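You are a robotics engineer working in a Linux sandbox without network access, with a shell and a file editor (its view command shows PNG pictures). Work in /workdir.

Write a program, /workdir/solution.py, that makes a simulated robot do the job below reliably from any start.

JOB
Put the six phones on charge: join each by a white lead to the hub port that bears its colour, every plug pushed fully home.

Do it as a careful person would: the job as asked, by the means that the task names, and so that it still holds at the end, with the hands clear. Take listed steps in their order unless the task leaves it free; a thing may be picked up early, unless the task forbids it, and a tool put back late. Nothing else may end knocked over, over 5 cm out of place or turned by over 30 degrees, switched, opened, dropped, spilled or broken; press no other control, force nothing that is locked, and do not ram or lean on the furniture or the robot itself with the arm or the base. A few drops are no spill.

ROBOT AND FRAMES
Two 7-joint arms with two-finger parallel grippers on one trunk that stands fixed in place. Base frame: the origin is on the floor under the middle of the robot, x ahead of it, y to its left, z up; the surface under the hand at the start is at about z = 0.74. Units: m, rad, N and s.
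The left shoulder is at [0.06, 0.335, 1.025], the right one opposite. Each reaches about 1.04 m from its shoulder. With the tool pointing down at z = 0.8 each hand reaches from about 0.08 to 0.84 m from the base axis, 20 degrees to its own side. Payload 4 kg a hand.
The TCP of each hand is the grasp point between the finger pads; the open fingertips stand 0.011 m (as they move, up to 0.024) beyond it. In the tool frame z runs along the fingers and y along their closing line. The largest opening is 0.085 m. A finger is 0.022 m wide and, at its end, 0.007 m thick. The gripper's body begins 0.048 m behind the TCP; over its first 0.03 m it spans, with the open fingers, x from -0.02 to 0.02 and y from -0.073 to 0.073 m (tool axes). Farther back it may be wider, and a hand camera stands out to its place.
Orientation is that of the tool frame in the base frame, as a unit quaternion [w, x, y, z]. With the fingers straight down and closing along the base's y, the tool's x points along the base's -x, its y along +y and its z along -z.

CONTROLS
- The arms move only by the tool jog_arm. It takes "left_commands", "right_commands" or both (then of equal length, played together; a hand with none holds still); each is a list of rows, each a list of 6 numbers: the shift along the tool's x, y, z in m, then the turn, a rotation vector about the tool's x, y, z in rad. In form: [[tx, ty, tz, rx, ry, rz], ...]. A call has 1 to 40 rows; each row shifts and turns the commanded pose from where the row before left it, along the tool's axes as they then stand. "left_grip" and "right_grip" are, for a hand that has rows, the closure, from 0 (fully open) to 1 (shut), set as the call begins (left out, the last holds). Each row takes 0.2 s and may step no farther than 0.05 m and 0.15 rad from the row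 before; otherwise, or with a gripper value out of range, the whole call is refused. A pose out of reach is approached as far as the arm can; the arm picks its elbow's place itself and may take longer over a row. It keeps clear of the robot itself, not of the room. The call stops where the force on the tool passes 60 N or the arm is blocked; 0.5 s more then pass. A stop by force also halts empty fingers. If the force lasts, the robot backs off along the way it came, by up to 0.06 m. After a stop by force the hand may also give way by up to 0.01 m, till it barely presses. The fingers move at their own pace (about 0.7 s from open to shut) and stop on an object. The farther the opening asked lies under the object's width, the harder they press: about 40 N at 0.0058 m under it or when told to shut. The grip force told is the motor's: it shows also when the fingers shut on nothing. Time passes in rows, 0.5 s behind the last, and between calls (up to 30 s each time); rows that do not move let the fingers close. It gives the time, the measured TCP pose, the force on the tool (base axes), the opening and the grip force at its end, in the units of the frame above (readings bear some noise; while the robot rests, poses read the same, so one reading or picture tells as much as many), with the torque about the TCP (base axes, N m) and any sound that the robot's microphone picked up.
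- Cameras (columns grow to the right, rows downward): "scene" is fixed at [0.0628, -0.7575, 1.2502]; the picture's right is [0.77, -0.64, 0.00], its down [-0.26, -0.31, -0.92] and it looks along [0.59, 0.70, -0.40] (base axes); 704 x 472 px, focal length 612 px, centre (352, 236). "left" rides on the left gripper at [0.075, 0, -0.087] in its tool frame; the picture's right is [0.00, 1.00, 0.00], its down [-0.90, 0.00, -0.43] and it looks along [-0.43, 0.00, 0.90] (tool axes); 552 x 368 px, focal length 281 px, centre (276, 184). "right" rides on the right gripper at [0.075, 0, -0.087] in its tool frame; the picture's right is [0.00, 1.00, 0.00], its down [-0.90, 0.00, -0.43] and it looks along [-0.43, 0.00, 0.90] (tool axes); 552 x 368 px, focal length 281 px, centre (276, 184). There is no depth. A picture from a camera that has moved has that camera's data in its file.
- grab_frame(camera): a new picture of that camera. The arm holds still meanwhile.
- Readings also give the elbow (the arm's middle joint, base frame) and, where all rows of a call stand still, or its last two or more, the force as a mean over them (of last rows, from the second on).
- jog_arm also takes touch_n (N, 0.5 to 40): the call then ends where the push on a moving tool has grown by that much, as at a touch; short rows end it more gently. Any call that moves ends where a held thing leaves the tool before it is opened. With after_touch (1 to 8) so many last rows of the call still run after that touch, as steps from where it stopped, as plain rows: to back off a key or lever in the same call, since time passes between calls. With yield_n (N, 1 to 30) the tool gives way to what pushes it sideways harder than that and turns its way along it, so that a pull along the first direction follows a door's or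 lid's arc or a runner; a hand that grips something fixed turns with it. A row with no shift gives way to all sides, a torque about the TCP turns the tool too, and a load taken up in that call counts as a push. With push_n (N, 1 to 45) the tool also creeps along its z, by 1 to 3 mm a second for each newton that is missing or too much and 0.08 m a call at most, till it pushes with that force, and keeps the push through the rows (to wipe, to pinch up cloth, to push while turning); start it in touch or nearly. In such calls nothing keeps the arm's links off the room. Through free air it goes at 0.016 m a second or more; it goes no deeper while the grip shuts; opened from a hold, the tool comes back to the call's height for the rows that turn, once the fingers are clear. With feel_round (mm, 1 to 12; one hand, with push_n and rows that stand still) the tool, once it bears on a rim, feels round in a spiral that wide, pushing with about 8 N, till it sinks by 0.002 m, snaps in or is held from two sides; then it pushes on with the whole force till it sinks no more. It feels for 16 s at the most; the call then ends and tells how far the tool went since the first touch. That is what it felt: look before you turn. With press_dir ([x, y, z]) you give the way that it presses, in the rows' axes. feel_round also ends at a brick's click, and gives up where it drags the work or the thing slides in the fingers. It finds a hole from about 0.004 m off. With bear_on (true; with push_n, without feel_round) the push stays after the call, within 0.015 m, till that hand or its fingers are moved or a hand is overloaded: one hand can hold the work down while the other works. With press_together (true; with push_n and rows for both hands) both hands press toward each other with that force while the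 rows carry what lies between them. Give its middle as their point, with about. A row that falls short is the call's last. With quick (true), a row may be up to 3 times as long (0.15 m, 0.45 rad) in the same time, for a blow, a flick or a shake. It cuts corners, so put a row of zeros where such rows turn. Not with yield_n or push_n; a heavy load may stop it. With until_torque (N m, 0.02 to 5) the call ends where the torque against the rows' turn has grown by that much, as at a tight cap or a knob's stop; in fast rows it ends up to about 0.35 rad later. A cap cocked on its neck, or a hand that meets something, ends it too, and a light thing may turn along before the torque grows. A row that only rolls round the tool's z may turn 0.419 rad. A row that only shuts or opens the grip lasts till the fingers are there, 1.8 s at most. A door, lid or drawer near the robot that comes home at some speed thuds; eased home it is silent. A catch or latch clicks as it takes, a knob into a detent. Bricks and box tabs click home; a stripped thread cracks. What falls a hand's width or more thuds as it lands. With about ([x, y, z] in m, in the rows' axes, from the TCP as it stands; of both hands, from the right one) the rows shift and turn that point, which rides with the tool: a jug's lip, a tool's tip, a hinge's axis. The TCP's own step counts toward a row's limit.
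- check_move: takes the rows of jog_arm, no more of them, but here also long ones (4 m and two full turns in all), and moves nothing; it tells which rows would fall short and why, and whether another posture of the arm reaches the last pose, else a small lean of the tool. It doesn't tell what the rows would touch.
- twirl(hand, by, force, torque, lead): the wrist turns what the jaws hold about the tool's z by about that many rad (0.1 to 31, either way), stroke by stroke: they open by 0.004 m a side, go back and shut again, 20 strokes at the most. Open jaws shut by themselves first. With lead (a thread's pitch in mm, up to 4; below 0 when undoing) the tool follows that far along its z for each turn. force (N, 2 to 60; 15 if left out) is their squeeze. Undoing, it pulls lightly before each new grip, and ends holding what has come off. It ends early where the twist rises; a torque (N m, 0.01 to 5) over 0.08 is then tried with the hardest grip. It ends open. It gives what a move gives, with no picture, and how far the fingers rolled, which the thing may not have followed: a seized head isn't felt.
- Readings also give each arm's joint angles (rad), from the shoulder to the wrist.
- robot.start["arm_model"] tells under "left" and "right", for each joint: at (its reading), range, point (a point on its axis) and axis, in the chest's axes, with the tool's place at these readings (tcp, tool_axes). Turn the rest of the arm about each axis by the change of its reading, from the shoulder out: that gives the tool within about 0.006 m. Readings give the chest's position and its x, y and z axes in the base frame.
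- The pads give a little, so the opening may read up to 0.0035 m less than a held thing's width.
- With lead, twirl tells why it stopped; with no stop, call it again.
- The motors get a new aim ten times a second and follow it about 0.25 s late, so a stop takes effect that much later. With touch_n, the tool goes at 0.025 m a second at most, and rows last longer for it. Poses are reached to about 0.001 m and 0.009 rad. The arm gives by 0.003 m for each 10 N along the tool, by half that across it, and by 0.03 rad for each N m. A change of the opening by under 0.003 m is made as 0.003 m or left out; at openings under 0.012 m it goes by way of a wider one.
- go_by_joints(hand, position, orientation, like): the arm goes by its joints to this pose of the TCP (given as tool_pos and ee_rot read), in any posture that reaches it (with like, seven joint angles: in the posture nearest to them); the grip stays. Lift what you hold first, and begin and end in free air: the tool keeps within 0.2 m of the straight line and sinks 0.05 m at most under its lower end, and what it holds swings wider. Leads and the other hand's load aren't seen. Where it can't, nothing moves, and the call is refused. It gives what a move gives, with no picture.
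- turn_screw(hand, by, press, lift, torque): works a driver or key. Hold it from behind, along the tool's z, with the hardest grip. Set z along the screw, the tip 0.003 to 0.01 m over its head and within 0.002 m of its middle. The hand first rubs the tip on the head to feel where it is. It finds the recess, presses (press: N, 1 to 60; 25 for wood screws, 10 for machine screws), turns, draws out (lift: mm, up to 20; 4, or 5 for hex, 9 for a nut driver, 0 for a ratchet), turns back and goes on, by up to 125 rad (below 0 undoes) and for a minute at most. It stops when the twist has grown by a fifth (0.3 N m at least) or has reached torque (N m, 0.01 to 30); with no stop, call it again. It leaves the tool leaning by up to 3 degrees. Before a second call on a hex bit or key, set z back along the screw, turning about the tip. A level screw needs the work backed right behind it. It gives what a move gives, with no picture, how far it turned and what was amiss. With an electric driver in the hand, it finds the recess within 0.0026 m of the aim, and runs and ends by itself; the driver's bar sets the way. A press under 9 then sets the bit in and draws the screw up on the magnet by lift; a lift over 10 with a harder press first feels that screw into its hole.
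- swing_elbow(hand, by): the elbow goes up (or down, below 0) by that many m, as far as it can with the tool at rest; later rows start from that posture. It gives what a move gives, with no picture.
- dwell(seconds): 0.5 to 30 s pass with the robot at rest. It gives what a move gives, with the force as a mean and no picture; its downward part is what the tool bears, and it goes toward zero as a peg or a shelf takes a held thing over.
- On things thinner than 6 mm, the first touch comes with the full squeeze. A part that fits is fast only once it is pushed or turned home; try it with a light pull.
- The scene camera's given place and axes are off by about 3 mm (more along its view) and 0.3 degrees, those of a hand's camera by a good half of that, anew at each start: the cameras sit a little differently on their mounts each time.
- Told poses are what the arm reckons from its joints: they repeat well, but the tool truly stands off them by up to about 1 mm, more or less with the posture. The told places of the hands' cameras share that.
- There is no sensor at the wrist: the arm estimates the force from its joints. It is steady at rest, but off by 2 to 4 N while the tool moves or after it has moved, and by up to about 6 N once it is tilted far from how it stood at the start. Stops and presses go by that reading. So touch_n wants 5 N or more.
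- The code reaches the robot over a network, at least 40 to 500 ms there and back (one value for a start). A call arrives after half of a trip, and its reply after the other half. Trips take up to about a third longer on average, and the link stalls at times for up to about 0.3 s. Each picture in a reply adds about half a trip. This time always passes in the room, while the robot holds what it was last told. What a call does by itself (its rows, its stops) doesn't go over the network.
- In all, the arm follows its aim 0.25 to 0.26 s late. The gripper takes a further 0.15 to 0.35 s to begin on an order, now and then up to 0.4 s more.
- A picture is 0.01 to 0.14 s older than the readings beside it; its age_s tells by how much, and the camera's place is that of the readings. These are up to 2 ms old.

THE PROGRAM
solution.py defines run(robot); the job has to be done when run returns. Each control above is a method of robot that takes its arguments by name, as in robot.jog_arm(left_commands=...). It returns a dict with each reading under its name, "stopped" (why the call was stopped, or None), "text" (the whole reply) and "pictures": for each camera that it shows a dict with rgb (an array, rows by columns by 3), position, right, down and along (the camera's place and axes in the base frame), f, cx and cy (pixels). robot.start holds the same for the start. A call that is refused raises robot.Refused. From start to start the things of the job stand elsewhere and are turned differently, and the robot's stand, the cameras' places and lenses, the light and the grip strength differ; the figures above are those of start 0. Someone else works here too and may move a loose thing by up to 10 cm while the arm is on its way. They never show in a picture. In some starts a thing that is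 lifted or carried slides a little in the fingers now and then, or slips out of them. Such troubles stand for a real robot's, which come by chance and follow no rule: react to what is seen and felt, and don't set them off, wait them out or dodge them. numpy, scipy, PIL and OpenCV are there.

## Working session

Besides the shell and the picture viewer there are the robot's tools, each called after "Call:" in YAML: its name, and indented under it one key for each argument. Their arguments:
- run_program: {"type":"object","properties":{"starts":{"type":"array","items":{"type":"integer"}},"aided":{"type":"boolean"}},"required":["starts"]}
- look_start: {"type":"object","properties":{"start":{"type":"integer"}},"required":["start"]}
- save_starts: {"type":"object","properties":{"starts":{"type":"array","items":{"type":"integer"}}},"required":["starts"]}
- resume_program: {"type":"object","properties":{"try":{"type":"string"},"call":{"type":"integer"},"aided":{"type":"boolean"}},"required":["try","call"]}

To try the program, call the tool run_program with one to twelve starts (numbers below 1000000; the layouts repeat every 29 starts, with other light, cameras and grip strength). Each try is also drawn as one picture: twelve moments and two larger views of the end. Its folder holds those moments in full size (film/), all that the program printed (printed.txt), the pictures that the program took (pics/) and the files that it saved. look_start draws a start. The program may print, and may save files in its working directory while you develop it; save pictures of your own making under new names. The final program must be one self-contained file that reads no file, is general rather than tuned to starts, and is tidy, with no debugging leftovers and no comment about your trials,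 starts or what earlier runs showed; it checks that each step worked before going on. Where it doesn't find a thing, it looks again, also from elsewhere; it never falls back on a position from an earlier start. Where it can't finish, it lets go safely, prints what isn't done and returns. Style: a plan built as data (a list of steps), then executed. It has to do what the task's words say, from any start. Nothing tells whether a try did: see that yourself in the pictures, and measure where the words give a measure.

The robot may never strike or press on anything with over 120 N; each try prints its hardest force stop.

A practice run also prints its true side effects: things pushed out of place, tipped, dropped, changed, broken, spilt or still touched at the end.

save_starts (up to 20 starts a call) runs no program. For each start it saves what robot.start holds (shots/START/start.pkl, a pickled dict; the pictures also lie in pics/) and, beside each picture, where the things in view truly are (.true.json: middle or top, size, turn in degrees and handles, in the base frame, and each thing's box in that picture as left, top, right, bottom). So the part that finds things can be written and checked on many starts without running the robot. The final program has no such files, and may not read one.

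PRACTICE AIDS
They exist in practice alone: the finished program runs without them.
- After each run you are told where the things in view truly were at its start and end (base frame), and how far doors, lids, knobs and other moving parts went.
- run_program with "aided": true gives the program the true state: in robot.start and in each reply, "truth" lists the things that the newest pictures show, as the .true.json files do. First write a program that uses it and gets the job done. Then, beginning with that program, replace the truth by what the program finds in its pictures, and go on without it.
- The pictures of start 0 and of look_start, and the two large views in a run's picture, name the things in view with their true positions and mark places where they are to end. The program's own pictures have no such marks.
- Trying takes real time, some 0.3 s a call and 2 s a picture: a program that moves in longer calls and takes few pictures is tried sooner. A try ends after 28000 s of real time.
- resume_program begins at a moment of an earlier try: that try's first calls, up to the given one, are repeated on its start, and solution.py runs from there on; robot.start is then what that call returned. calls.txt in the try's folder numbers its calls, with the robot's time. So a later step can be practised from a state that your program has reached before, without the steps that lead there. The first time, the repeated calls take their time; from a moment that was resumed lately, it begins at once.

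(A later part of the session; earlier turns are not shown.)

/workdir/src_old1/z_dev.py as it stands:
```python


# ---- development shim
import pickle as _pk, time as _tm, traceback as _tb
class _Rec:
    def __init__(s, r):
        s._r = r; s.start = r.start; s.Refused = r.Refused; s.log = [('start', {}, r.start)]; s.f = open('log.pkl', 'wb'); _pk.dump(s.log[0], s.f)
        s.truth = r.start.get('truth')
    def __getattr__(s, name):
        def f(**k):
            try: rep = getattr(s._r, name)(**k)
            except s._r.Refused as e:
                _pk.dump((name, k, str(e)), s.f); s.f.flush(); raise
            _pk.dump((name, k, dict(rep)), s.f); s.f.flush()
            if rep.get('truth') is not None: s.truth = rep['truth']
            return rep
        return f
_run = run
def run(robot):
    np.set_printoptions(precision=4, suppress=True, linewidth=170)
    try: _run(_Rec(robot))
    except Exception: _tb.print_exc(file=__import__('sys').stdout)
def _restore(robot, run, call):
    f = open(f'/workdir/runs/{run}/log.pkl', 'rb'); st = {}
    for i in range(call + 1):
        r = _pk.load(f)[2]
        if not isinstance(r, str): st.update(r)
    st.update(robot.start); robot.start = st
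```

```bash
cd /workdir && cat src/d_site.py src/e_plugs.py
```

```text
# ---------------------------------------------------------------- the hub and the phones

TABLE_ABOUT = 0.74
HUB_HEIGHT = 0.041
PORT_ROW = (np.arange(6) - 2.5) * 0.042
LABEL_SIZE, LABEL_OFF = (0.010, 0.034), -0.026
HUES = {"red": 0, "orange": 25, "yellow": 50, "green": 130, "blue": 222, "purple": 272}


@dataclass(frozen=True)
class Kind:
    """A kind of plug. Sizes are thickness, width and length: x, y and z of the plug's own frame,
    whose origin is the middle of the body's front face and whose z points to the tip."""
    name: str
    body: tuple
    tip: tuple
    hole: tuple


LARGE = Kind("large", (0.008, 0.016, 0.021), (0.0045, 0.012, 0.009), (0.006, 0.0135))
SMALL = Kind("small", (0.0065, 0.0124, 0.0195), (0.0026, 0.0082, 0.0066), (0.0035, 0.0094))


def find_hub(view):
    """The frame of the hub's top, from its row of coloured labels on white; None if it is not in view."""
    colour = saturation(view.rgb)
    white = np.clip(view.rgb.min(2) / (0.8 * np.percentile(view.grey, 99)), 0, 1)
    best = (0.33, None)
    for heading in sorted(range(-30, 31, 3), key=abs):
        sheet = Sheet(Pose(vec(0.5, 0, TABLE_ABOUT + HUB_HEIGHT), turn(Z, heading)), 0.4, 0.55, 2 * MM)
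        flat_colour, flat_white = view.flatten(sheet, colour), view.flatten(sheet, white)
        label = sheet.mean(flat_colour, LABEL_SIZE, (LABEL_OFF, 0))
        beside = sheet.mean(flat_colour, LABEL_SIZE, (LABEL_OFF / 2, 0))
        top = np.minimum(*(sheet.mean(flat_white, (0.008, 0.04), (x, 0)) for x in (-0.011, 0.011)))
        port = np.sqrt(np.maximum(label - beside, 0)) * top
        row = sum(sheet.mean(port, (sheet.step, sheet.step), (0, y)) for y in PORT_ROW) / len(PORT_ROW)
        place, score = sheet.peak(row)
        if score > best[0]:
            best = (score, Pose(place, sheet.frame.rot))
    return best[1]


def spot_hole(view, near, kind, reach):
    """The middle of a socket for this kind of plug, in the plane of the frame near; None if it doesn't show.

    A socket is darker than its rim on all four sides."""
    if not view.sees(near.pos, 12):
        return None
    depth, width = kind.hole
    band = 0.7 * MM
    sheet = Sheet(near, reach + 0.006, reach + 0.01, 0.15 * MM)
    flat = view.flatten(sheet, np.log(view.rgb.mean(2) + 20))
    rises = []
    for size, at in (((band, width - 2 * MM), X[:2]), ((depth - MM, band), Y[:2])):
        for side in (1, -1):
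            rim, inside = (sheet.mean(flat, size, tuple(side * at * (vec(depth, width) + way * band) / 2))
                           for way in (1, -1))
            rises.append(np.maximum(rim - inside, 0))
    place, contrast = sheet.peak(sheet.only_middle(np.prod(rises, 0) ** 0.25, reach))
    spot_hole.c=contrast  # DEV
    inside = np.abs(near.local(place)).max() < reach - 2 * sheet.step
    return place if inside and contrast > 0.15 else None


def locate_hole(views, near, kind, reach):
    """The middle of a socket from two views or more; None if they don't agree on one."""
    seen = [(view, spot_hole(view, near, kind, reach)) for view in views]
    seen = [(view, place) for view, place in seen if place is not None]
    if len(seen) < 2:
        return None
    place, miss = meeting_point(*zip(*seen))
    return place if miss < 1.2 * MM else None


def measure_hub(views, rough):
    """The frame of the hub's top, from its ports; None if too few of them show."""
    found = [(y, locate_hole(views, rough.shifted(y * rough.rot[:, 1]), LARGE, 0.012)) for y in PORT_ROW]
    found = [(y, place) for y, place in found if place is not None]
    if len(found) < 4:
        return None
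    slope, middle = np.polyfit([y for y, _ in found], np.array([place for _, place in found]), 1)
    if max(norm(middle + y * slope - place) for y, place in found) > 3 * MM:
        return None
    return Pose(middle, turn(Z, bearing(slope) - 90))


def find_sockets(views, hub):
    """The middles of the sockets in the phones' tops: colourless spots in a coloured edge."""
    colours = [saturation(view.rgb) for view in views]
    sheets, scores = [], []
    for height in np.arange(0.08, 0.18, 0.004):
        sheet = Sheet(hub.shifted(hub.rot @ vec(0.12, 0, height)), 0.13, 0.24, MM)
        answers = []
        for view, colour in zip(views, colours):
            flat = view.flatten(sheet, colour)
            around = [sheet.mean(flat, (0.005, 0.01), (0, y)) for y in (-0.013, 0.013)]
            around += [sheet.mean(flat, (0.0015, 0.012), (x, 0)) + 0.1 for x in (-0.0042, 0.0042)]
            answers.append(np.min(around, 0) - sheet.mean(flat, (0.004, 0.01)))
        sheets.append(sheet)
        scores.append(np.sort(answers, 0)[-2])
    scores, sockets = np.array(scores), []
    while scores.max() > 0.1 and len(sockets) < len(PORT_ROW):
        level, row, column = np.unravel_index(scores.argmax(), scores.shape)
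        scores[:, max(row - 25, 0):row + 25, max(column - 35, 0):column + 35] = 0
        place = locate_hole(views, Pose(sheets[level].point(row, column), hub.rot), SMALL, 0.004)
        if place is not None:
            sockets.append(place)
    return sockets


def hue_at(views, frame, half_x, half_y, white):
    """The hue, in degrees, of the most colourful part of a patch."""
    sheet = Sheet(frame, half_x, half_y, 0.5 * MM)
    pixels = np.vstack([view.flatten(sheet).reshape(-1, 3) for view in views]) / white
    chroma = pixels.max(1) - pixels.min(1)
    colour = np.median(pixels[chroma >= np.percentile(chroma, 60)], 0)
    return float(cv2.cvtColor(np.float32([[colour]]), cv2.COLOR_RGB2HSV)[0, 0, 0])


def name_colours(hues):
    """One colour name for each hue, no name twice; None if the hues don't fit the names."""
    misfit = np.abs(wrap(np.array(hues)[:, None] - np.array(list(HUES.values()))))
    rows, columns = linear_sum_assignment(misfit ** 2)
    return [list(HUES)[k] for k in columns] if misfit[rows, columns].max() < 30 else None


def read_colours(views, hub, sockets):
    """The hub's ports and the phones' sockets, each by its colour's name; None if a colour is unclear."""
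    strip = Sheet(hub.shifted(0.012 * hub.rot[:, 0]), 0.004, 0.12, MM)
    white = np.median(np.vstack([view.flatten(strip).reshape(-1, 3) for view in views]), 0)
    ports = [hub.point([0, y, 0]) for y in PORT_ROW]
    labels = name_colours([hue_at(views, Pose(port + LABEL_OFF * hub.rot[:, 0], hub.rot), 0.004, 0.015, white)
                           for port in ports])
    cases = name_colours([hue_at(views, Pose(socket, hub.rot), 0.003, 0.02, white) for socket in sockets])
    return (dict(zip(labels, ports)), dict(zip(cases, sockets))) if labels and cases else None


# ---------------------------------------------------------------- plugs in pictures

ROUNDING = 0.85 * MM                    # of a plug's edges
SLEEVE_RADII = 2.8 * MM, 2.3 * MM       # of the sleeve behind its body


@dataclass
class Sighting:
    """A plug as seen: where the middle of its body is, and where it points."""
    kind: Kind
    pos: np.ndarray
    heading: float
    score: float
    crowding: float


def whiteness(view, hidden=()):
    """For each pixel, by what share it is brighter than the ground round it; 0 on colours and on hidden blocks."""
    small = cv2.resize(view.grey, None, fx=0.25, fy=0.25, interpolation=cv2.INTER_AREA).astype(np.uint8)
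    floor = 0.85 * np.median(small[:small.shape[0] * 3 // 5])
    window = 2 * int(np.clip(3.0 / (view.eye[2] - TABLE_ABOUT), 7, 25)) + 1
    ground = cv2.resize(cv2.medianBlur(np.maximum(small, np.uint8(floor)), window), view.grey.shape[::-1])
    white = (np.maximum(view.grey / (ground + 1.0) - 1, 0) * (saturation(view.rgb) < 0.25)).astype(np.float32)
    for block in hidden:
        corners = block.frame.point(list(itertools.product(*zip(block.low, block.high))))
        if ((corners - view.eye) @ view.axes[2]).min() > 0.01:
            cv2.fillConvexPoly(white, cv2.convexHull(view.project(corners).astype(np.int32)), 0)
    return white


def match_outline(view, white, frame, kind, reach):
    """How well a plug fits near the origin of a frame whose x is the way it points and whose y is its width.

    Gives the place of the body's middle, the score, and how much white lies right beside it."""
    thick, wide, long = kind.body
    sight = (frame.pos - view.eye) @ frame.rot
    long, wide = vec(long, wide) + 0.25 * thick * np.abs(sight[:2] / sight[2])
    sheet = Sheet(frame, reach + 0.034, reach + 0.026, 0.7 * MM)
    flat = view.flatten(sheet, white)
    row, column = sheet.middle
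    level = max(np.percentile(flat[row - 8:row + 9, column - 8:column + 9], 80), 0.25)
    flat = np.clip((flat / level - 0.2) / 0.5, 0, 1).astype(np.float32)

    def pair(size, x, y):
        return sheet.mean(flat, size, (x, y)) + sheet.mean(flat, size, (x, -y))

    neck = np.minimum(sheet.mean(flat, (0.008, 0.003), (-long / 2 - 0.005, 0)),
                      sheet.mean(flat, (0.008, 0.003), (-long / 2 - 0.014, 0)) + 0.2)
    flanks = pair((long, 0.003), 0, wide / 2 + 0.0018) / 2
    shoulders = pair((0.003, wide / 2 - 0.003), -long / 2 - 0.002, wide / 4 + 0.0025) / 2
    ahead = sheet.mean(flat, (0.006, 0.006), (long / 2 + kind.tip[2] + 0.004, 0))
    rim = pair((long - 0.001, 0.002), 0, wide / 2 - 0.0013) / 2
    ends = sum(sheet.mean(flat, (0.002, wide - 0.001), (x, 0)) for x in (long / 2 - 0.0013, 0.0013 - long / 2)) / 2
    score = (0.3 * sheet.mean(flat, (long, wide)) + 0.3 * rim + 0.2 * ends + 0.2 * neck
             - 0.35 * flanks - 0.25 * shoulders - 0.15 * ahead)
    score = sheet.only_middle(score, reach)
    best = np.unravel_index(score.argmax(), sheet.shape)
    return sheet.point(*best), float(score[best]), float(pair((0.026, 0.011), 0, wide / 2 + 0.0075)[best])


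def lying_plugs(view, area, half_x, half_y, hidden):
    """The plugs that lie on the table round the origin of the frame area, the clearest first."""
    white = whiteness(view, hidden)
    sheet = Sheet(area.shifted(0.005 * Z), half_x, half_y, 1.5 * MM)
    flat = view.flatten(sheet, np.clip((white - 0.08) / 0.3, 0, 1))
    bulk = sheet.mean(flat, (0.0095, 0.0095))
    bulk = np.where(bulk > 0.8, bulk + sheet.mean(flat, (0.018, 0.018)), 0) * (sheet.mean(flat, (0.05, 0.05)) < 0.6)
    found = []
    for _ in range(40):
        if bulk.max() <= 0:
            break
        row, column = np.unravel_index(bulk.argmax(), bulk.shape)
        cv2.circle(bulk, (int(column), int(row)), 9, 0, -1)
        place = sheet.point(row, column)

        def attempt(kind, heading, reach):
            pos, score, crowding = match_outline(view, white, Pose(place, turn(Z, heading)), kind, reach)
            return Sighting(kind, pos, wrap(heading), score, crowding)

        best = max((attempt(kind, heading, 0.008) for kind in (LARGE, SMALL) for heading in range(0, 360, 15)),
                   key=lambda plug: plug.score)
        place = best.pos
        best = max((attempt(kind, best.heading + more, 0.003) for kind in (LARGE, SMALL) for more in range(-10, 11, 2)),
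                   key=lambda plug: plug.score)
        if best.score > 0.68:
            found.append(best)
    found.sort(key=lambda plug: -plug.score)
    return [plug for k, plug in enumerate(found) if all(norm(plug.pos - other.pos) > 0.011 for other in found[:k])]


@functools.cache
def plug_edges(kind):
    """The edges of a plug's body and tip, cut into stretches: starts, ends, the normals of the two faces that
    meet there, how round they are, and the widths of those faces."""
    edges = []
    for size, length, rounding in ((kind.body, -kind.body[2], ROUNDING), (kind.tip, kind.tip[2], ROUNDING / 3)):
        half = vec(*size) / 2 - rounding
        for axis, a, b in itertools.product(range(3), (1, -1), (1, -1)):
            way, one, two = np.roll(np.eye(3), -axis, 0)
            middle = length / 2 * Z + half * (a * one + b * two)
            pieces = stretches(middle - half * way, middle + half * way, int(np.ceil(size[axis] / 0.003)))
            edges += [(start, end, (a * one, b * two), rounding, (two @ size, one @ size))
                      for start, end in zip(*pieces) if length < 0 or start[2] > 0.002]
    return [np.array(part) for part in zip(*edges)]


def plug_outline(kind, eye):
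    """The lines that a plug shows from a point, in its own frame: starts, ends, outward normals, and whether
    each is a border of the white part."""
    starts, ends, faces, rounding, widths = plug_edges(kind)
    middles = (starts + ends) / 2
    shown = (faces * unit(eye - middles)[:, None]).sum(2) * widths
    border, crease = shown.prod(1) < 0, (shown.min(1) > 1.5 * MM) & (middles[:, 2] < 0)
    normals = unit(np.cross(ends - starts, eye - middles))
    normals *= np.sign((normals * faces.sum(1)).sum(1, keepdims=True))
    bulge = rounding[:, None] * np.where(border[:, None], normals, unit(faces.sum(1)))
    across = unit(np.cross(Z, eye))
    by_sleeve = (faces[..., 2].min(1) < 0) & (np.abs(middles @ across) < 0.0035)
    kept = (border | crease) & ~by_sleeve
    lines = list(zip(*(part[kept] for part in (starts + bulge, ends + bulge, normals, border & (middles[:, 2] < 0)))))
    for normal in (across, -across):
        sleeve = (radius * normal - (kind.body[2] + back) * Z for radius, back in zip(SLEEVE_RADII, (0.004, 0.01)))
        lines += [(start, end, normal, True) for start, end in zip(*stretches(*sleeve, 2))]
    return [np.array(part) for part in zip(*lines)]


def middle_of(plug, kind):
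    return plug.point([0, 0, -kind.body[2] / 2])


def slide_outline(view, kind, plug, reach, count=1):
    """Slide a plug's outline over a picture by up to so many pixels; the best scores, and the poses there.

    Its two sides and the lines across it all have to show."""
    starts, ends, _, _ = plug_outline(kind, plug.local(view.eye))
    a, b = view.project(plug.point(starts)), view.project(plug.point(ends))
    ways = (b - a) @ [1j, -1]
    lengths, ways = np.abs(ways), ways ** 2 / np.abs(ways)
    parts = np.where(np.abs(ends - starts)[:, 2] < 1e-6, 2, starts @ np.cross(Z, plug.local(view.eye)) > 0)
    corner = np.floor(np.minimum(a, b).min(0)).astype(int)
    size = np.ceil(np.maximum(a, b).max(0)).astype(int) - corner + 1
    templates = np.zeros((3, size[1], size[0], 2), np.float32)
    weights = np.column_stack([ways.real, ways.imag]) / np.bincount(parts, 4 * lengths)[parts, None]
    for share in (0.125, 0.375, 0.625, 0.875):
        columns, rows = np.round(a + share * (b - a) - corner).astype(int).T
        np.add.at(templates, (parts, rows, columns), weights)
    window = cv2.warpAffine(view.edge_ways, np.float32([[1, 0, reach - corner[0]], [0, 1, reach - corner[1]]]),
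                            tuple(int(n) for n in size + 2 * reach), flags=cv2.INTER_NEAREST)
    scores = np.array([cv2.matchTemplate(window, template, cv2.TM_CCORR) for template in templates])
    scores = (scores.mean(0) + scores.min(0)) / 2
    if reach > 50:
        clutter = cv2.blur(np.linalg.norm(window, axis=2), (41, 41))
        scores -= 0.6 * clutter[size[1] // 2:, size[0] // 2:][:len(scores), :len(scores)]
    scale = (plug.pos - view.eye) @ view.axes[2] / view.lens[0, 0]
    found = []
    for _ in range(count):
        _, score, _, best = cv2.minMaxLoc(scores)
        cv2.circle(scores, best, 10, -1, -1)
        found.append((score, plug.shifted(scale * (vec(*best) - reach) @ view.axes[:2])))
    return found


def fit_plug(views, kind, guesses, freedom, trust, reaches=(3, 2, 1.5)):
    """The pose of a plug whose outline fits all pictures, as it was in the last one, and the share that shows.

    Guesses are its poses in the pictures. Freedom tells by how many mm they may be off along the last camera's axes,
    and by how many degrees about the plug's. Trust tells how sure it is that the plug is brighter than its ground."""
    def moved(change, k):
        sway = change[6 + 3 * k:9 + 3 * k] if k < len(views) - 1 else 0
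        rot = Rotation.from_rotvec(np.radians(change[3:6])).as_matrix()
        return (guesses[k] * Pose(middle - rot @ middle, rot)).shifted((change[:3] + sway) * MM @ views[-1].axes)

    def misses(change):
        gaps = [weight * ((view.project(moved(change, k).point(points)) - pixels) * normals).sum(1)
                for k, (view, (points, pixels, normals, weight)) in enumerate(zip(views, edges))]
        return np.concatenate(gaps + [0.3 * change / spread])

    middle = vec(0, 0, -kind.body[2] / 2)
    spread = np.concatenate([freedom, np.full(3 * len(views) - 3, 0.7)])
    change = np.zeros(len(spread))
    for reach in reaches:
        edges = []
        for k, view in enumerate(views):
            pose = moved(change, k)
            starts, ends, outward, white = plug_outline(kind, pose.local(view.eye))
            pixels, normals, steep = seek_edges(view, pose.point(starts), pose.point(ends),
                                                pose.point(starts - 2 * MM * outward), reach, trust * white)
            edges.append(((starts + ends) / 2, pixels, normals, np.clip((steep - 3) / 10, 0.01, 1)))
        change = least_squares(misses, change, loss="cauchy", f_scale=reach / 4, max_nfev=12).x
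    weights = np.concatenate([edge[3] for edge in edges])
    near = np.exp(-(misses(change)[:len(weights)] / weights / 0.8) ** 2)
    return moved(change, len(views) - 1), float((weights * near).mean())


def hanging_pose(kind, middle, heading, pitch, roll):
    rot = turn(Z, heading) @ turn(X, roll) @ underhand(0, pitch)
    return Pose(middle + kind.body[2] / 2 * rot[:, 2], rot)


def hanging_spots(view, near, kind, tilt):
    """Where a picture seems to show the middle of a hanging plug, with scores."""
    heading, spots = bearing(near - view.eye), []
    for share, yaw, roll in itertools.product((0.85, 1, 1.18), range(-60, 91, 30), range(-tilt, tilt + 1, 10)):
        guess = hanging_pose(kind, view.eye + share * (near - view.eye), heading + yaw, 0, roll)
        spots += [(score, middle_of(plug, kind)) for score, plug in slide_outline(view, kind, guess, 90, 5)]
    kept = []
    for score, place in sorted(spots, key=lambda spot: -spot[0]):
        if all(norm(view.project(place) - view.project(other)) > 6 for _, other in kept):
            kept.append((score, place))
    return kept[:25]


def fit_hanging(views, near, kind, tilt):
    """The best fit of a plug that hangs near a place, tilted by so much at most, and the share of it that shows."""
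    pairs = []
    for spots in itertools.product(*(hanging_spots(view, near, kind, tilt) for view in views)):
        scores, places = zip(*spots)
        place, miss = meeting_point(views, places)
        if miss < 0.004 and (np.abs(place - near) < (0.1, 0.1, 0.06)).all():
            pairs.append((sum(scores) - 30 * miss, place))
    places = []
    for _, place in sorted(pairs, key=lambda pair: -pair[0]):
        if all(norm(place - other) > 0.008 for other in places):
            places.append(place)
    matches = []
    for place, yaw, pitch, roll in itertools.product(places[:3], range(-80, 81, 20), range(-tilt, tilt + 1, 20),
                                                     range(-tilt, tilt + 1, 10)):
        if np.hypot(pitch, roll) < 1.2 * tilt:
            guess = hanging_pose(kind, place, bearing(place - views[-1].eye) + yaw, pitch, roll)
            scores, plugs = zip(*(slide_outline(view, kind, guess, 6)[0] for view in views))
            matches.append((np.mean(scores), Pose(meeting_point(views, [plug.pos for plug in plugs])[0], guess.rot)))
    fits = [fit_plug(views, kind, [guess] * 2, [20] * 6, 0.6)
            for _, guess in sorted(matches, key=lambda match: -match[0])[:8]]
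    return max(fits, key=lambda fit: fit[1], default=(None, 0))


def hanging_plug(views, near, kind):
    """The pose of a plug that hangs near a place, from two pictures; its x points back toward the last camera."""
    plug, share = fit_hanging(views, near, kind, 20)
    if share < 0.75:
        plug, share = max((plug, share), fit_hanging(views, near, kind, 60), key=lambda fit: fit[1])
    hanging_plug.share = share  # DEV
    if share < 0.55:
        return None
    return plug if plug.local(views[-1].eye)[0] > 0 else plug * Pose(np.zeros(3), turn(Z, 180))


def follow_plug(view, kind, last, reach):
    """The pose of a plug that may have shifted across the picture by so many pixels, and the share of it that shows."""
    fits = [fit_plug([view], kind, [guess], (1, 1, 0.05, 0.1, 0.1, 0.1), 0.3, (2, 1.5))
            for _, guess in slide_outline(view, kind, last, reach, 2)]
    return max(fits, key=lambda fit: fit[1] - 10 * norm(fit[0].pos - last.pos))


def follow_hanging(view, kind, last):
    """The same for a plug that hangs, and so keeps its height."""
    plug, share = follow_plug(view, kind, last, 24)
    sight = middle_of(plug, kind) - view.eye
    return plug.shifted(sight * (last.pos[2] - plug.pos[2]) / sight[2]), share
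```

```bash
cd /workdir && cat src/f_hand.py src/h_plan.py src/z_dev.py build.py
```

```text
# ---------------------------------------------------------------- hands

LEAD_LENGTH = 0.47
LEAD_SPAN = 0.38        # the farthest that its two plugs are taken apart


class Rig:
    """The robot with its latest readings, its two hands and what they have to keep clear of."""

    def __init__(self, robot):
        self.robot, self.reading = robot, dict(robot.start)
        self.blocks = [TRUNK, Block(BASE, (0.28, -1, 0), (2, 1, TABLE_ABOUT + 0.21), 0.03)]
        self.left, self.right = Hand(self, "left", 1, LARGE), Hand(self, "right", -1, SMALL)
        self.left.other, self.right.other = self.right, self.left
        self.hands = self.left, self.right
        self.sounds = []

    def call(self, control, **arguments):
        try:
            reply = getattr(self.robot, control)(**arguments)
        except self.robot.Refused as refusal:
            raise NoWay(f"{control} was refused: {refusal}") from None
        self.reading.update(reply)
        if reply.get("heard"):
            self.sounds.append(str(reply["heard"]))
            print('   heard', reply["heard"], control, self.reading['t'])  # DEV
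        for hand in self.hands:
            if hand.plug and hand.opening < hand.kind.body[1] - 3 * MM:
                hand.plug = None
                raise Slipped(f"the plug slipped out of the {hand.name} hand")
        return reply

    def go_together(self, goals, span=LEAD_SPAN):
        """Take both hands to their goals by turns, never farther apart than the lead between them allows."""
        queue, order = [], itertools.count()

        def offer(places, moves):
            rest = {hand: norm(places[hand][0].pos - goal.pos) + 0.05 * (places[hand][0] is not goal)
                    for hand, goal in goals.items()}
            for hand, goal in goals.items():
                stops = [places[hand][0].toward(goal, share).shifted(dodge) for share in (0.7, 0.4, 0)
                         for dodge in (0 * Z, 0.08 * Z, 0.08 * hand.side * Y)]
                for stop in [goal] + stops if rest[hand] else []:
                    to_go = norm(stop.pos - goal.pos) + 0.05 * (stop is not goal)
                    if stop is goal or norm(stop.pos - places[hand][0].pos) > 0.03:
                        cost = to_go + rest[hand.other] + 0.06 * len(moves)
                        heapq.heappush(queue, (cost, next(order), places, moves, hand, stop))

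        offer({hand: (hand.pose, hand.joints) for hand in self.hands}, [])
        for _ in range(200):
            if not queue:
                break
            _, _, places, moves, hand, stop = heapq.heappop(queue)
            other, other_joints = places[hand.other]
            try:
                legs = hand.planner(other_joints=other_joints).route(*places[hand], stop, 0.06, (other.pos, span))
            except NoWay:
                continue
            places, moves = {**places, hand: legs[-1]}, moves + [(hand, legs)]
            if all(places[hand][0] is goal for hand, goal in goals.items()):
                for hand, legs in moves:
                    hand.follow(legs)
                return
            offer(places, moves)
        raise NoWay("the hands are in each other's way")

    def wait(self, seconds):
        self.call("dwell", seconds=seconds)


class Hand:
    """One arm with its gripper and its camera. Each hand deals with one kind of plug."""

    def __init__(self, rig, name, side, kind):
        self.rig, self.name, self.side, self.kind = rig, name, side, kind
        self.arm = Arm(rig.reading["arm_model"][name], np.array(rig.reading["chest position"]))
        self.other = None
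        self.mount = CAMERA
        self.plug = None    # the pose, in the tool frame, of the plug that it holds

    def _read(self, what):
        return self.rig.reading[f"{self.name}_{what}"]

    @property
    def pose(self):
        w, x, y, z = self._read("ee_rot")
        return Pose(np.array(self._read("tool_pos")), Rotation.from_quat([x, y, z, w]).as_matrix())

    @property
    def joints(self):
        return np.array(self._read("joint angles"))

    @property
    def opening(self):
        return self._read("width")

    @property
    def force(self):
        return np.array(self._read("ft_force"))

    @property
    def tip(self):
        """Where the tip of the held plug is."""
        return (self.pose * self.plug).point(self.kind.tip[2] * Z)

    def planner(self, alone=False, opening=None, other_joints=None):
        other_joints = self.other.joints if other_joints is None else other_joints
        middles, radii = self.other.arm.balls(other_joints[None], self.other.opening)
        return Planner(self.arm, self.opening if opening is None else opening, self.rig.blocks,
                       (middles[0] + 10 * alone * Z, radii), 1.5 if self.plug else np.inf)

    def go(self, goal, stray=0.15, tether=None, then=None):
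        """Go through free air."""
        self.follow(self.planner().route(self.pose, self.joints, goal, stray, tether, then))

    def follow(self, legs):
        for pose, joints in legs:
            self._travel(pose, joints)

    def _travel(self, pose, joints):
        """Go by the joints; in two halves where the robot won't go the whole way at once."""
        x, y, z, w = Rotation.from_matrix(pose.rot).as_quat().tolist()
        try:
            reply = self.rig.call("go_by_joints", hand=self.name, position=pose.pos.tolist(),
                                  orientation=[w, x, y, z], like=joints.tolist())
        except NoWay:
            if np.abs(joints - self.joints).max() < 0.6:
                raise
            halfway = (joints + self.joints) / 2
            tcp, tool = self.arm.chain(halfway[None])[:2]
            self._travel(Pose(tcp[0], tool[0]), halfway)
            return self._travel(pose, joints)
        if norm(self.pose.pos - pose.pos) > 0.01:
            raise Setback(f"the {self.name} arm was held up: {reply['stopped']}")

    def ranked(self, poses, alone=False):
        """These poses, those that the arm reaches best first; each has to be a little better than those before it."""
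        planner = self.planner(alone)
        efforts = [planner.effort(pose) + 0.15 * k for k, pose in enumerate(poses)]
        return [poses[k] for k in np.argsort(efforts, kind="stable")]

    def go_any(self, poses, **options):
        """Go to the best of these poses to which there is a way."""
        for pose in self.ranked(poses):
            try:
                return self.go(pose, **options)
            except NoWay:
                continue
        raise NoWay(f"the {self.name} arm has no safe way to {np.round(poses[0].pos, 3)}")

    def jog(self, goal, step=0.02, **options):
        """Go a short way in a straight line, by this much in each row."""
        start = self.pose
        shift, twist = goal.pos - start.pos, start.turn_to(goal)
        count = int(np.clip(np.ceil(max(norm(shift) / step, norm(twist) / 0.1)), 1, 40))
        rows = [np.concatenate([shift @ start.toward(goal, k / count).rot, twist]) / count for k in range(count)]
        return self.rig.call("jog_arm", **{f"{self.name}_commands": np.array(rows).tolist()}, **options)

    def nudge(self, shift, step=0.02, **options):
        return self.jog(self.pose.shifted(shift), step, **options)

    def settle(self, goal):
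        """Go a short way, and make up for what the arm falls short."""
        for _ in range(5):
            self.jog(goal, step=3 * MM)
            if norm((self.pose.pos - goal.pos)[:2]) < 0.3 * MM:
                break

    def open_to(self, opening):
        closure = float(np.clip(1 - opening / FULL_OPENING, 0, 1))
        return self.nudge(np.zeros(3), **{f"{self.name}_grip": closure})

    def grip(self, plug):
        """Shut the fingers on a plug at this pose, which they draw into their middle; tell whether they hold it."""
        held = self.pose.inverse() * plug
        middle, way = middle_of(held, self.kind) * (1, 0, 1), unit(held.rot[:, 2] * (1, 0, 1))
        self.open_to(0)
        if abs(self.opening - self.kind.body[1]) < 1.5 * MM:
            self.plug = Pose(middle + self.kind.body[2] / 2 * way, np.column_stack([np.cross(Y, way), Y, way]))
        return self.plug is not None

    def release(self, opening):
        self.plug = None
        self.open_to(opening)

    def _shot(self):
        return self.rig.call("grab_frame", camera=self.name)["pictures"][self.name]

    def look(self):
        return View(self._shot(), self.pose.point(self.mount))

    def look_down(self, eye, lean=20):
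        rots = [overhand(-self.side * heading, lean) for heading in (0, 20, -20, 40, -40)]
        self.go_any([Pose(eye - rot @ self.mount, rot) for rot in rots])
        return self.look()

    def measure_mount(self):
        """Tell whether the camera's place could be measured; the fingers have to be fully open."""
        mount = find_mount(self._shot(), self.pose)
        if mount is not None:
            self.mount = mount
        return mount is not None


# ---------------------------------------------------------------- the plan

@dataclass
class Step:
    name: str
    done: object    # tells whether the step's aim holds
    do: object


def steps_for(job, colour):
    left, right = job.rig.hands

    def in_phone():
        return (colour, SMALL) in job.plugged

    return [
        Step("pick a lead up", lambda: in_phone() or left.plug or right.plug, job.pick_up),
        Step("take its other plug", lambda: in_phone() or (left.plug and right.plug), job.hand_over),
        Step("hold both plugs tip first", lambda: in_phone() or (well_held(left) and well_held(right)), job.grip_anew),
        Step(f"plug into the {colour} phone", in_phone, lambda: job.plug_phone(colour)),
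        Step(f"plug into the {colour} port", lambda: (colour, LARGE) in job.plugged, lambda: job.plug_hub(colour)),
    ]


def execute(job, steps, patience):
    """Do the first step whose aim doesn't hold, till all hold; tell whether they do."""
    job.setbacks = 0
    for _ in range(len(steps) + 2 * patience):
        step = next((step for step in steps if not step.done()), None)
        if step is None:
            return True
        print('>', step.name, job.rig.reading['t']); _snap(job)  # DEV
        try:
            step.do()
        except Setback as setback:
            print(f"{step.name}: {setback}")
            job.setbacks += 1
            if job.setbacks > patience:
                break
    return False


def run(robot):
    job = Job(robot)
    job.measure_cameras()
    job.survey()
    for colour in sorted(job.ports, key=lambda colour: -job.hub.local(job.ports[colour])[1]):
        if not execute(job, steps_for(job, colour), 5):
            return
    for hand in job.rig.hands:
        job.park(hand)


# ---- development shim
import pickle as _pk, time as _tm, traceback as _tb, builtins as _bi, sys as _sys
_dbg = []
def print(*a, **k):
    if not _dbg: _dbg.append(open('dbg.txt', 'w'))
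    line = ' '.join(str(x) for x in a)
    _dbg[0].write(f'[{_Rec.n}] {line}\n'); _dbg[0].flush()
    if not line.startswith((' ', '>')): _bi.print(line[:110])
class _Rec:
    n = 0
    def __init__(s, r):
        s._r = r; s.start = r.start; s.Refused = r.Refused; s.f = open('log.pkl', 'wb'); _pk.dump(('start', {}, r.start), s.f)
        s.truth = r.start.get('truth')
    def __getattr__(s, name):
        def f(**k):
            _Rec.n += 1
            try: rep = getattr(s._r, name)(**k)
            except s._r.Refused as e:
                _pk.dump((name, k, str(e)), s.f); s.f.flush(); print('   REFUSED', name, str(e)[:150]); raise
            d = dict(rep)
            if name != 'grab_frame': d.pop('pictures', None); d.pop('truth', None)
            else: d['pictures'] = {c: dict(p, rgb=cv2.imencode('.png', p['rgb'])[1]) for c, p in d['pictures'].items()}
            _pk.dump((name, k, d), s.f); s.f.flush()
            if rep.get('truth') is not None: s.truth = rep['truth']
            if rep.get('stopped') and 'touch_n' not in k: print('   STOPPED', name, rep['stopped'][:150])
            return rep
        return f
def _true(self, kind, near, r=.1):
    T=[x for x in (self.rig.robot.truth or []) if x['name'].startswith(kind.name) and x['centre'][2]>.755 and norm(np.array(x['centre'])-near)<r]
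    return min(T,key=lambda x:norm(np.array(x['centre'])-near)) if T else None
def _report(self, what, plug, kind, share, hand=None):
    c=plug.point([0,0,-.011]);x=_true(self,kind,c,.03);o=''
    if x: o=f"err {((c-x['centre'])*1e3).round(1)} yaw {wrap(bearing(plug.rot[:,1])-x['yaw'],180):.0f} tilt {np.degrees(np.arccos(-plug.rot[2,2])):.0f}/{x.get('tilt')}"
    if hand: p=hand.pose.inverse()*plug;o+=f" moved {((p.pos-hand.plug.pos)*1e3).round(1)} grip {(p.local(PAD_CORNER)*1e3).round(1)} lean {lean_of(p):.0f}"
    print('   ',what,round(share,2),o)
Job.report=_report
_sight=Job.sight_hanging
def _sh(self,taker,station):
    try: p=_sight(self,taker,station)
    except NoWay: raise
    except Setback: p=None
    x=_true(self,taker.kind,station);f=self.facing(taker)
    if p:
        d=p.rot.T@-Z;print('   hang',taker.name,((p.pos-station)*1e3).round(),'ypr',np.round([wrap(bearing(p.rot[:,1])-90-f),-np.degrees(np.arcsin(d[0])),np.degrees(np.arcsin(d[1]))]))
        self.report('far',p,taker.kind,hanging_plug.share)
    if x and (p is None or norm(p.point([0,0,-.011])-x['centre'])>.005):
        print('USING TRUTH',((np.array(x['centre'])-.011*Z-station)*1e3).round(),x['yaw'],x.get('tilt'))
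        p=Pose(np.array(x['centre'])-.011*Z,underhand(f+wrap(x['yaw']+90-f,180),0))
    if p is None: raise Setback('the hanging plug was not seen')
    return p
Job.sight_hanging=_sh
_run = run
def run(robot):
    np.set_printoptions(precision=4, suppress=True, linewidth=170)
    try: _run(_Rec(robot))
    except Exception: print('ERROR', _tb.format_exc()); _tb.print_exc(file=_sys.stdout)
def _restore(robot, run, call):
    f = open(f'/workdir/runs/{run}/log.pkl', 'rb'); st = {}
    for i in range(call + 1):
        r = _pk.load(f)[2]
        if not isinstance(r, str): st.update(r)
    st.update(robot.start); robot.start = st
def _pp(p): return None if p is None else (p.pos, p.rot)
def _snap(job):
    d = dict(hub=_pp(job.hub), ports=job.ports, sockets=job.sockets, plugged=[(c, k.name) for c, k in job.plugged], tried=job.tried,
             hands=[(h.mount, _pp(h.plug)) for h in job.rig.hands])
    with open('state.pkl', 'ab') as f: _pk.dump((_Rec.n, d), f)
def _resume(robot, run, call):
    _restore(robot, run, call); f = open(f'/workdir/runs/{run}/state.pkl', 'rb'); job = Job(robot)
    while f.peek(1):
        n, x = _pk.load(f)
        if n <= call: d = x
    job.hub = Pose(*d['hub']); job.table = job.hub.shifted(-HUB_HEIGHT * Z); job.ports, job.sockets, job.tried = d['ports'], d['sockets'], d['tried']
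    job.map_obstacles(); job.plugged = {(c, LARGE if k == 'large' else SMALL) for c, k in d['plugged']}
    for h, (m, p) in zip(job.rig.hands, d['hands']): h.mount, h.plug = m, p and Pose(*p)
    return job
import sys,glob
# build.py [final | exp.py]
parts=[f for f in sorted(glob.glob('src/[a-y]_*.py'))]
a=sys.argv[1] if len(sys.argv)>1 else ''
s=''.join(open(f).read() for f in parts)
if a.endswith('.py'): s+=open(a).read()
if a=='final': s=''.join(l for l in s.splitlines(True) if not l.rstrip().endswith('# DEV'))
if a!='final': s+=open('src/z_dev.py').read()
open('solution.py','w').write(s.rstrip()+'\n')
compile(s,'solution.py','exec'); print(len(s.split('\n')),'lines')
```

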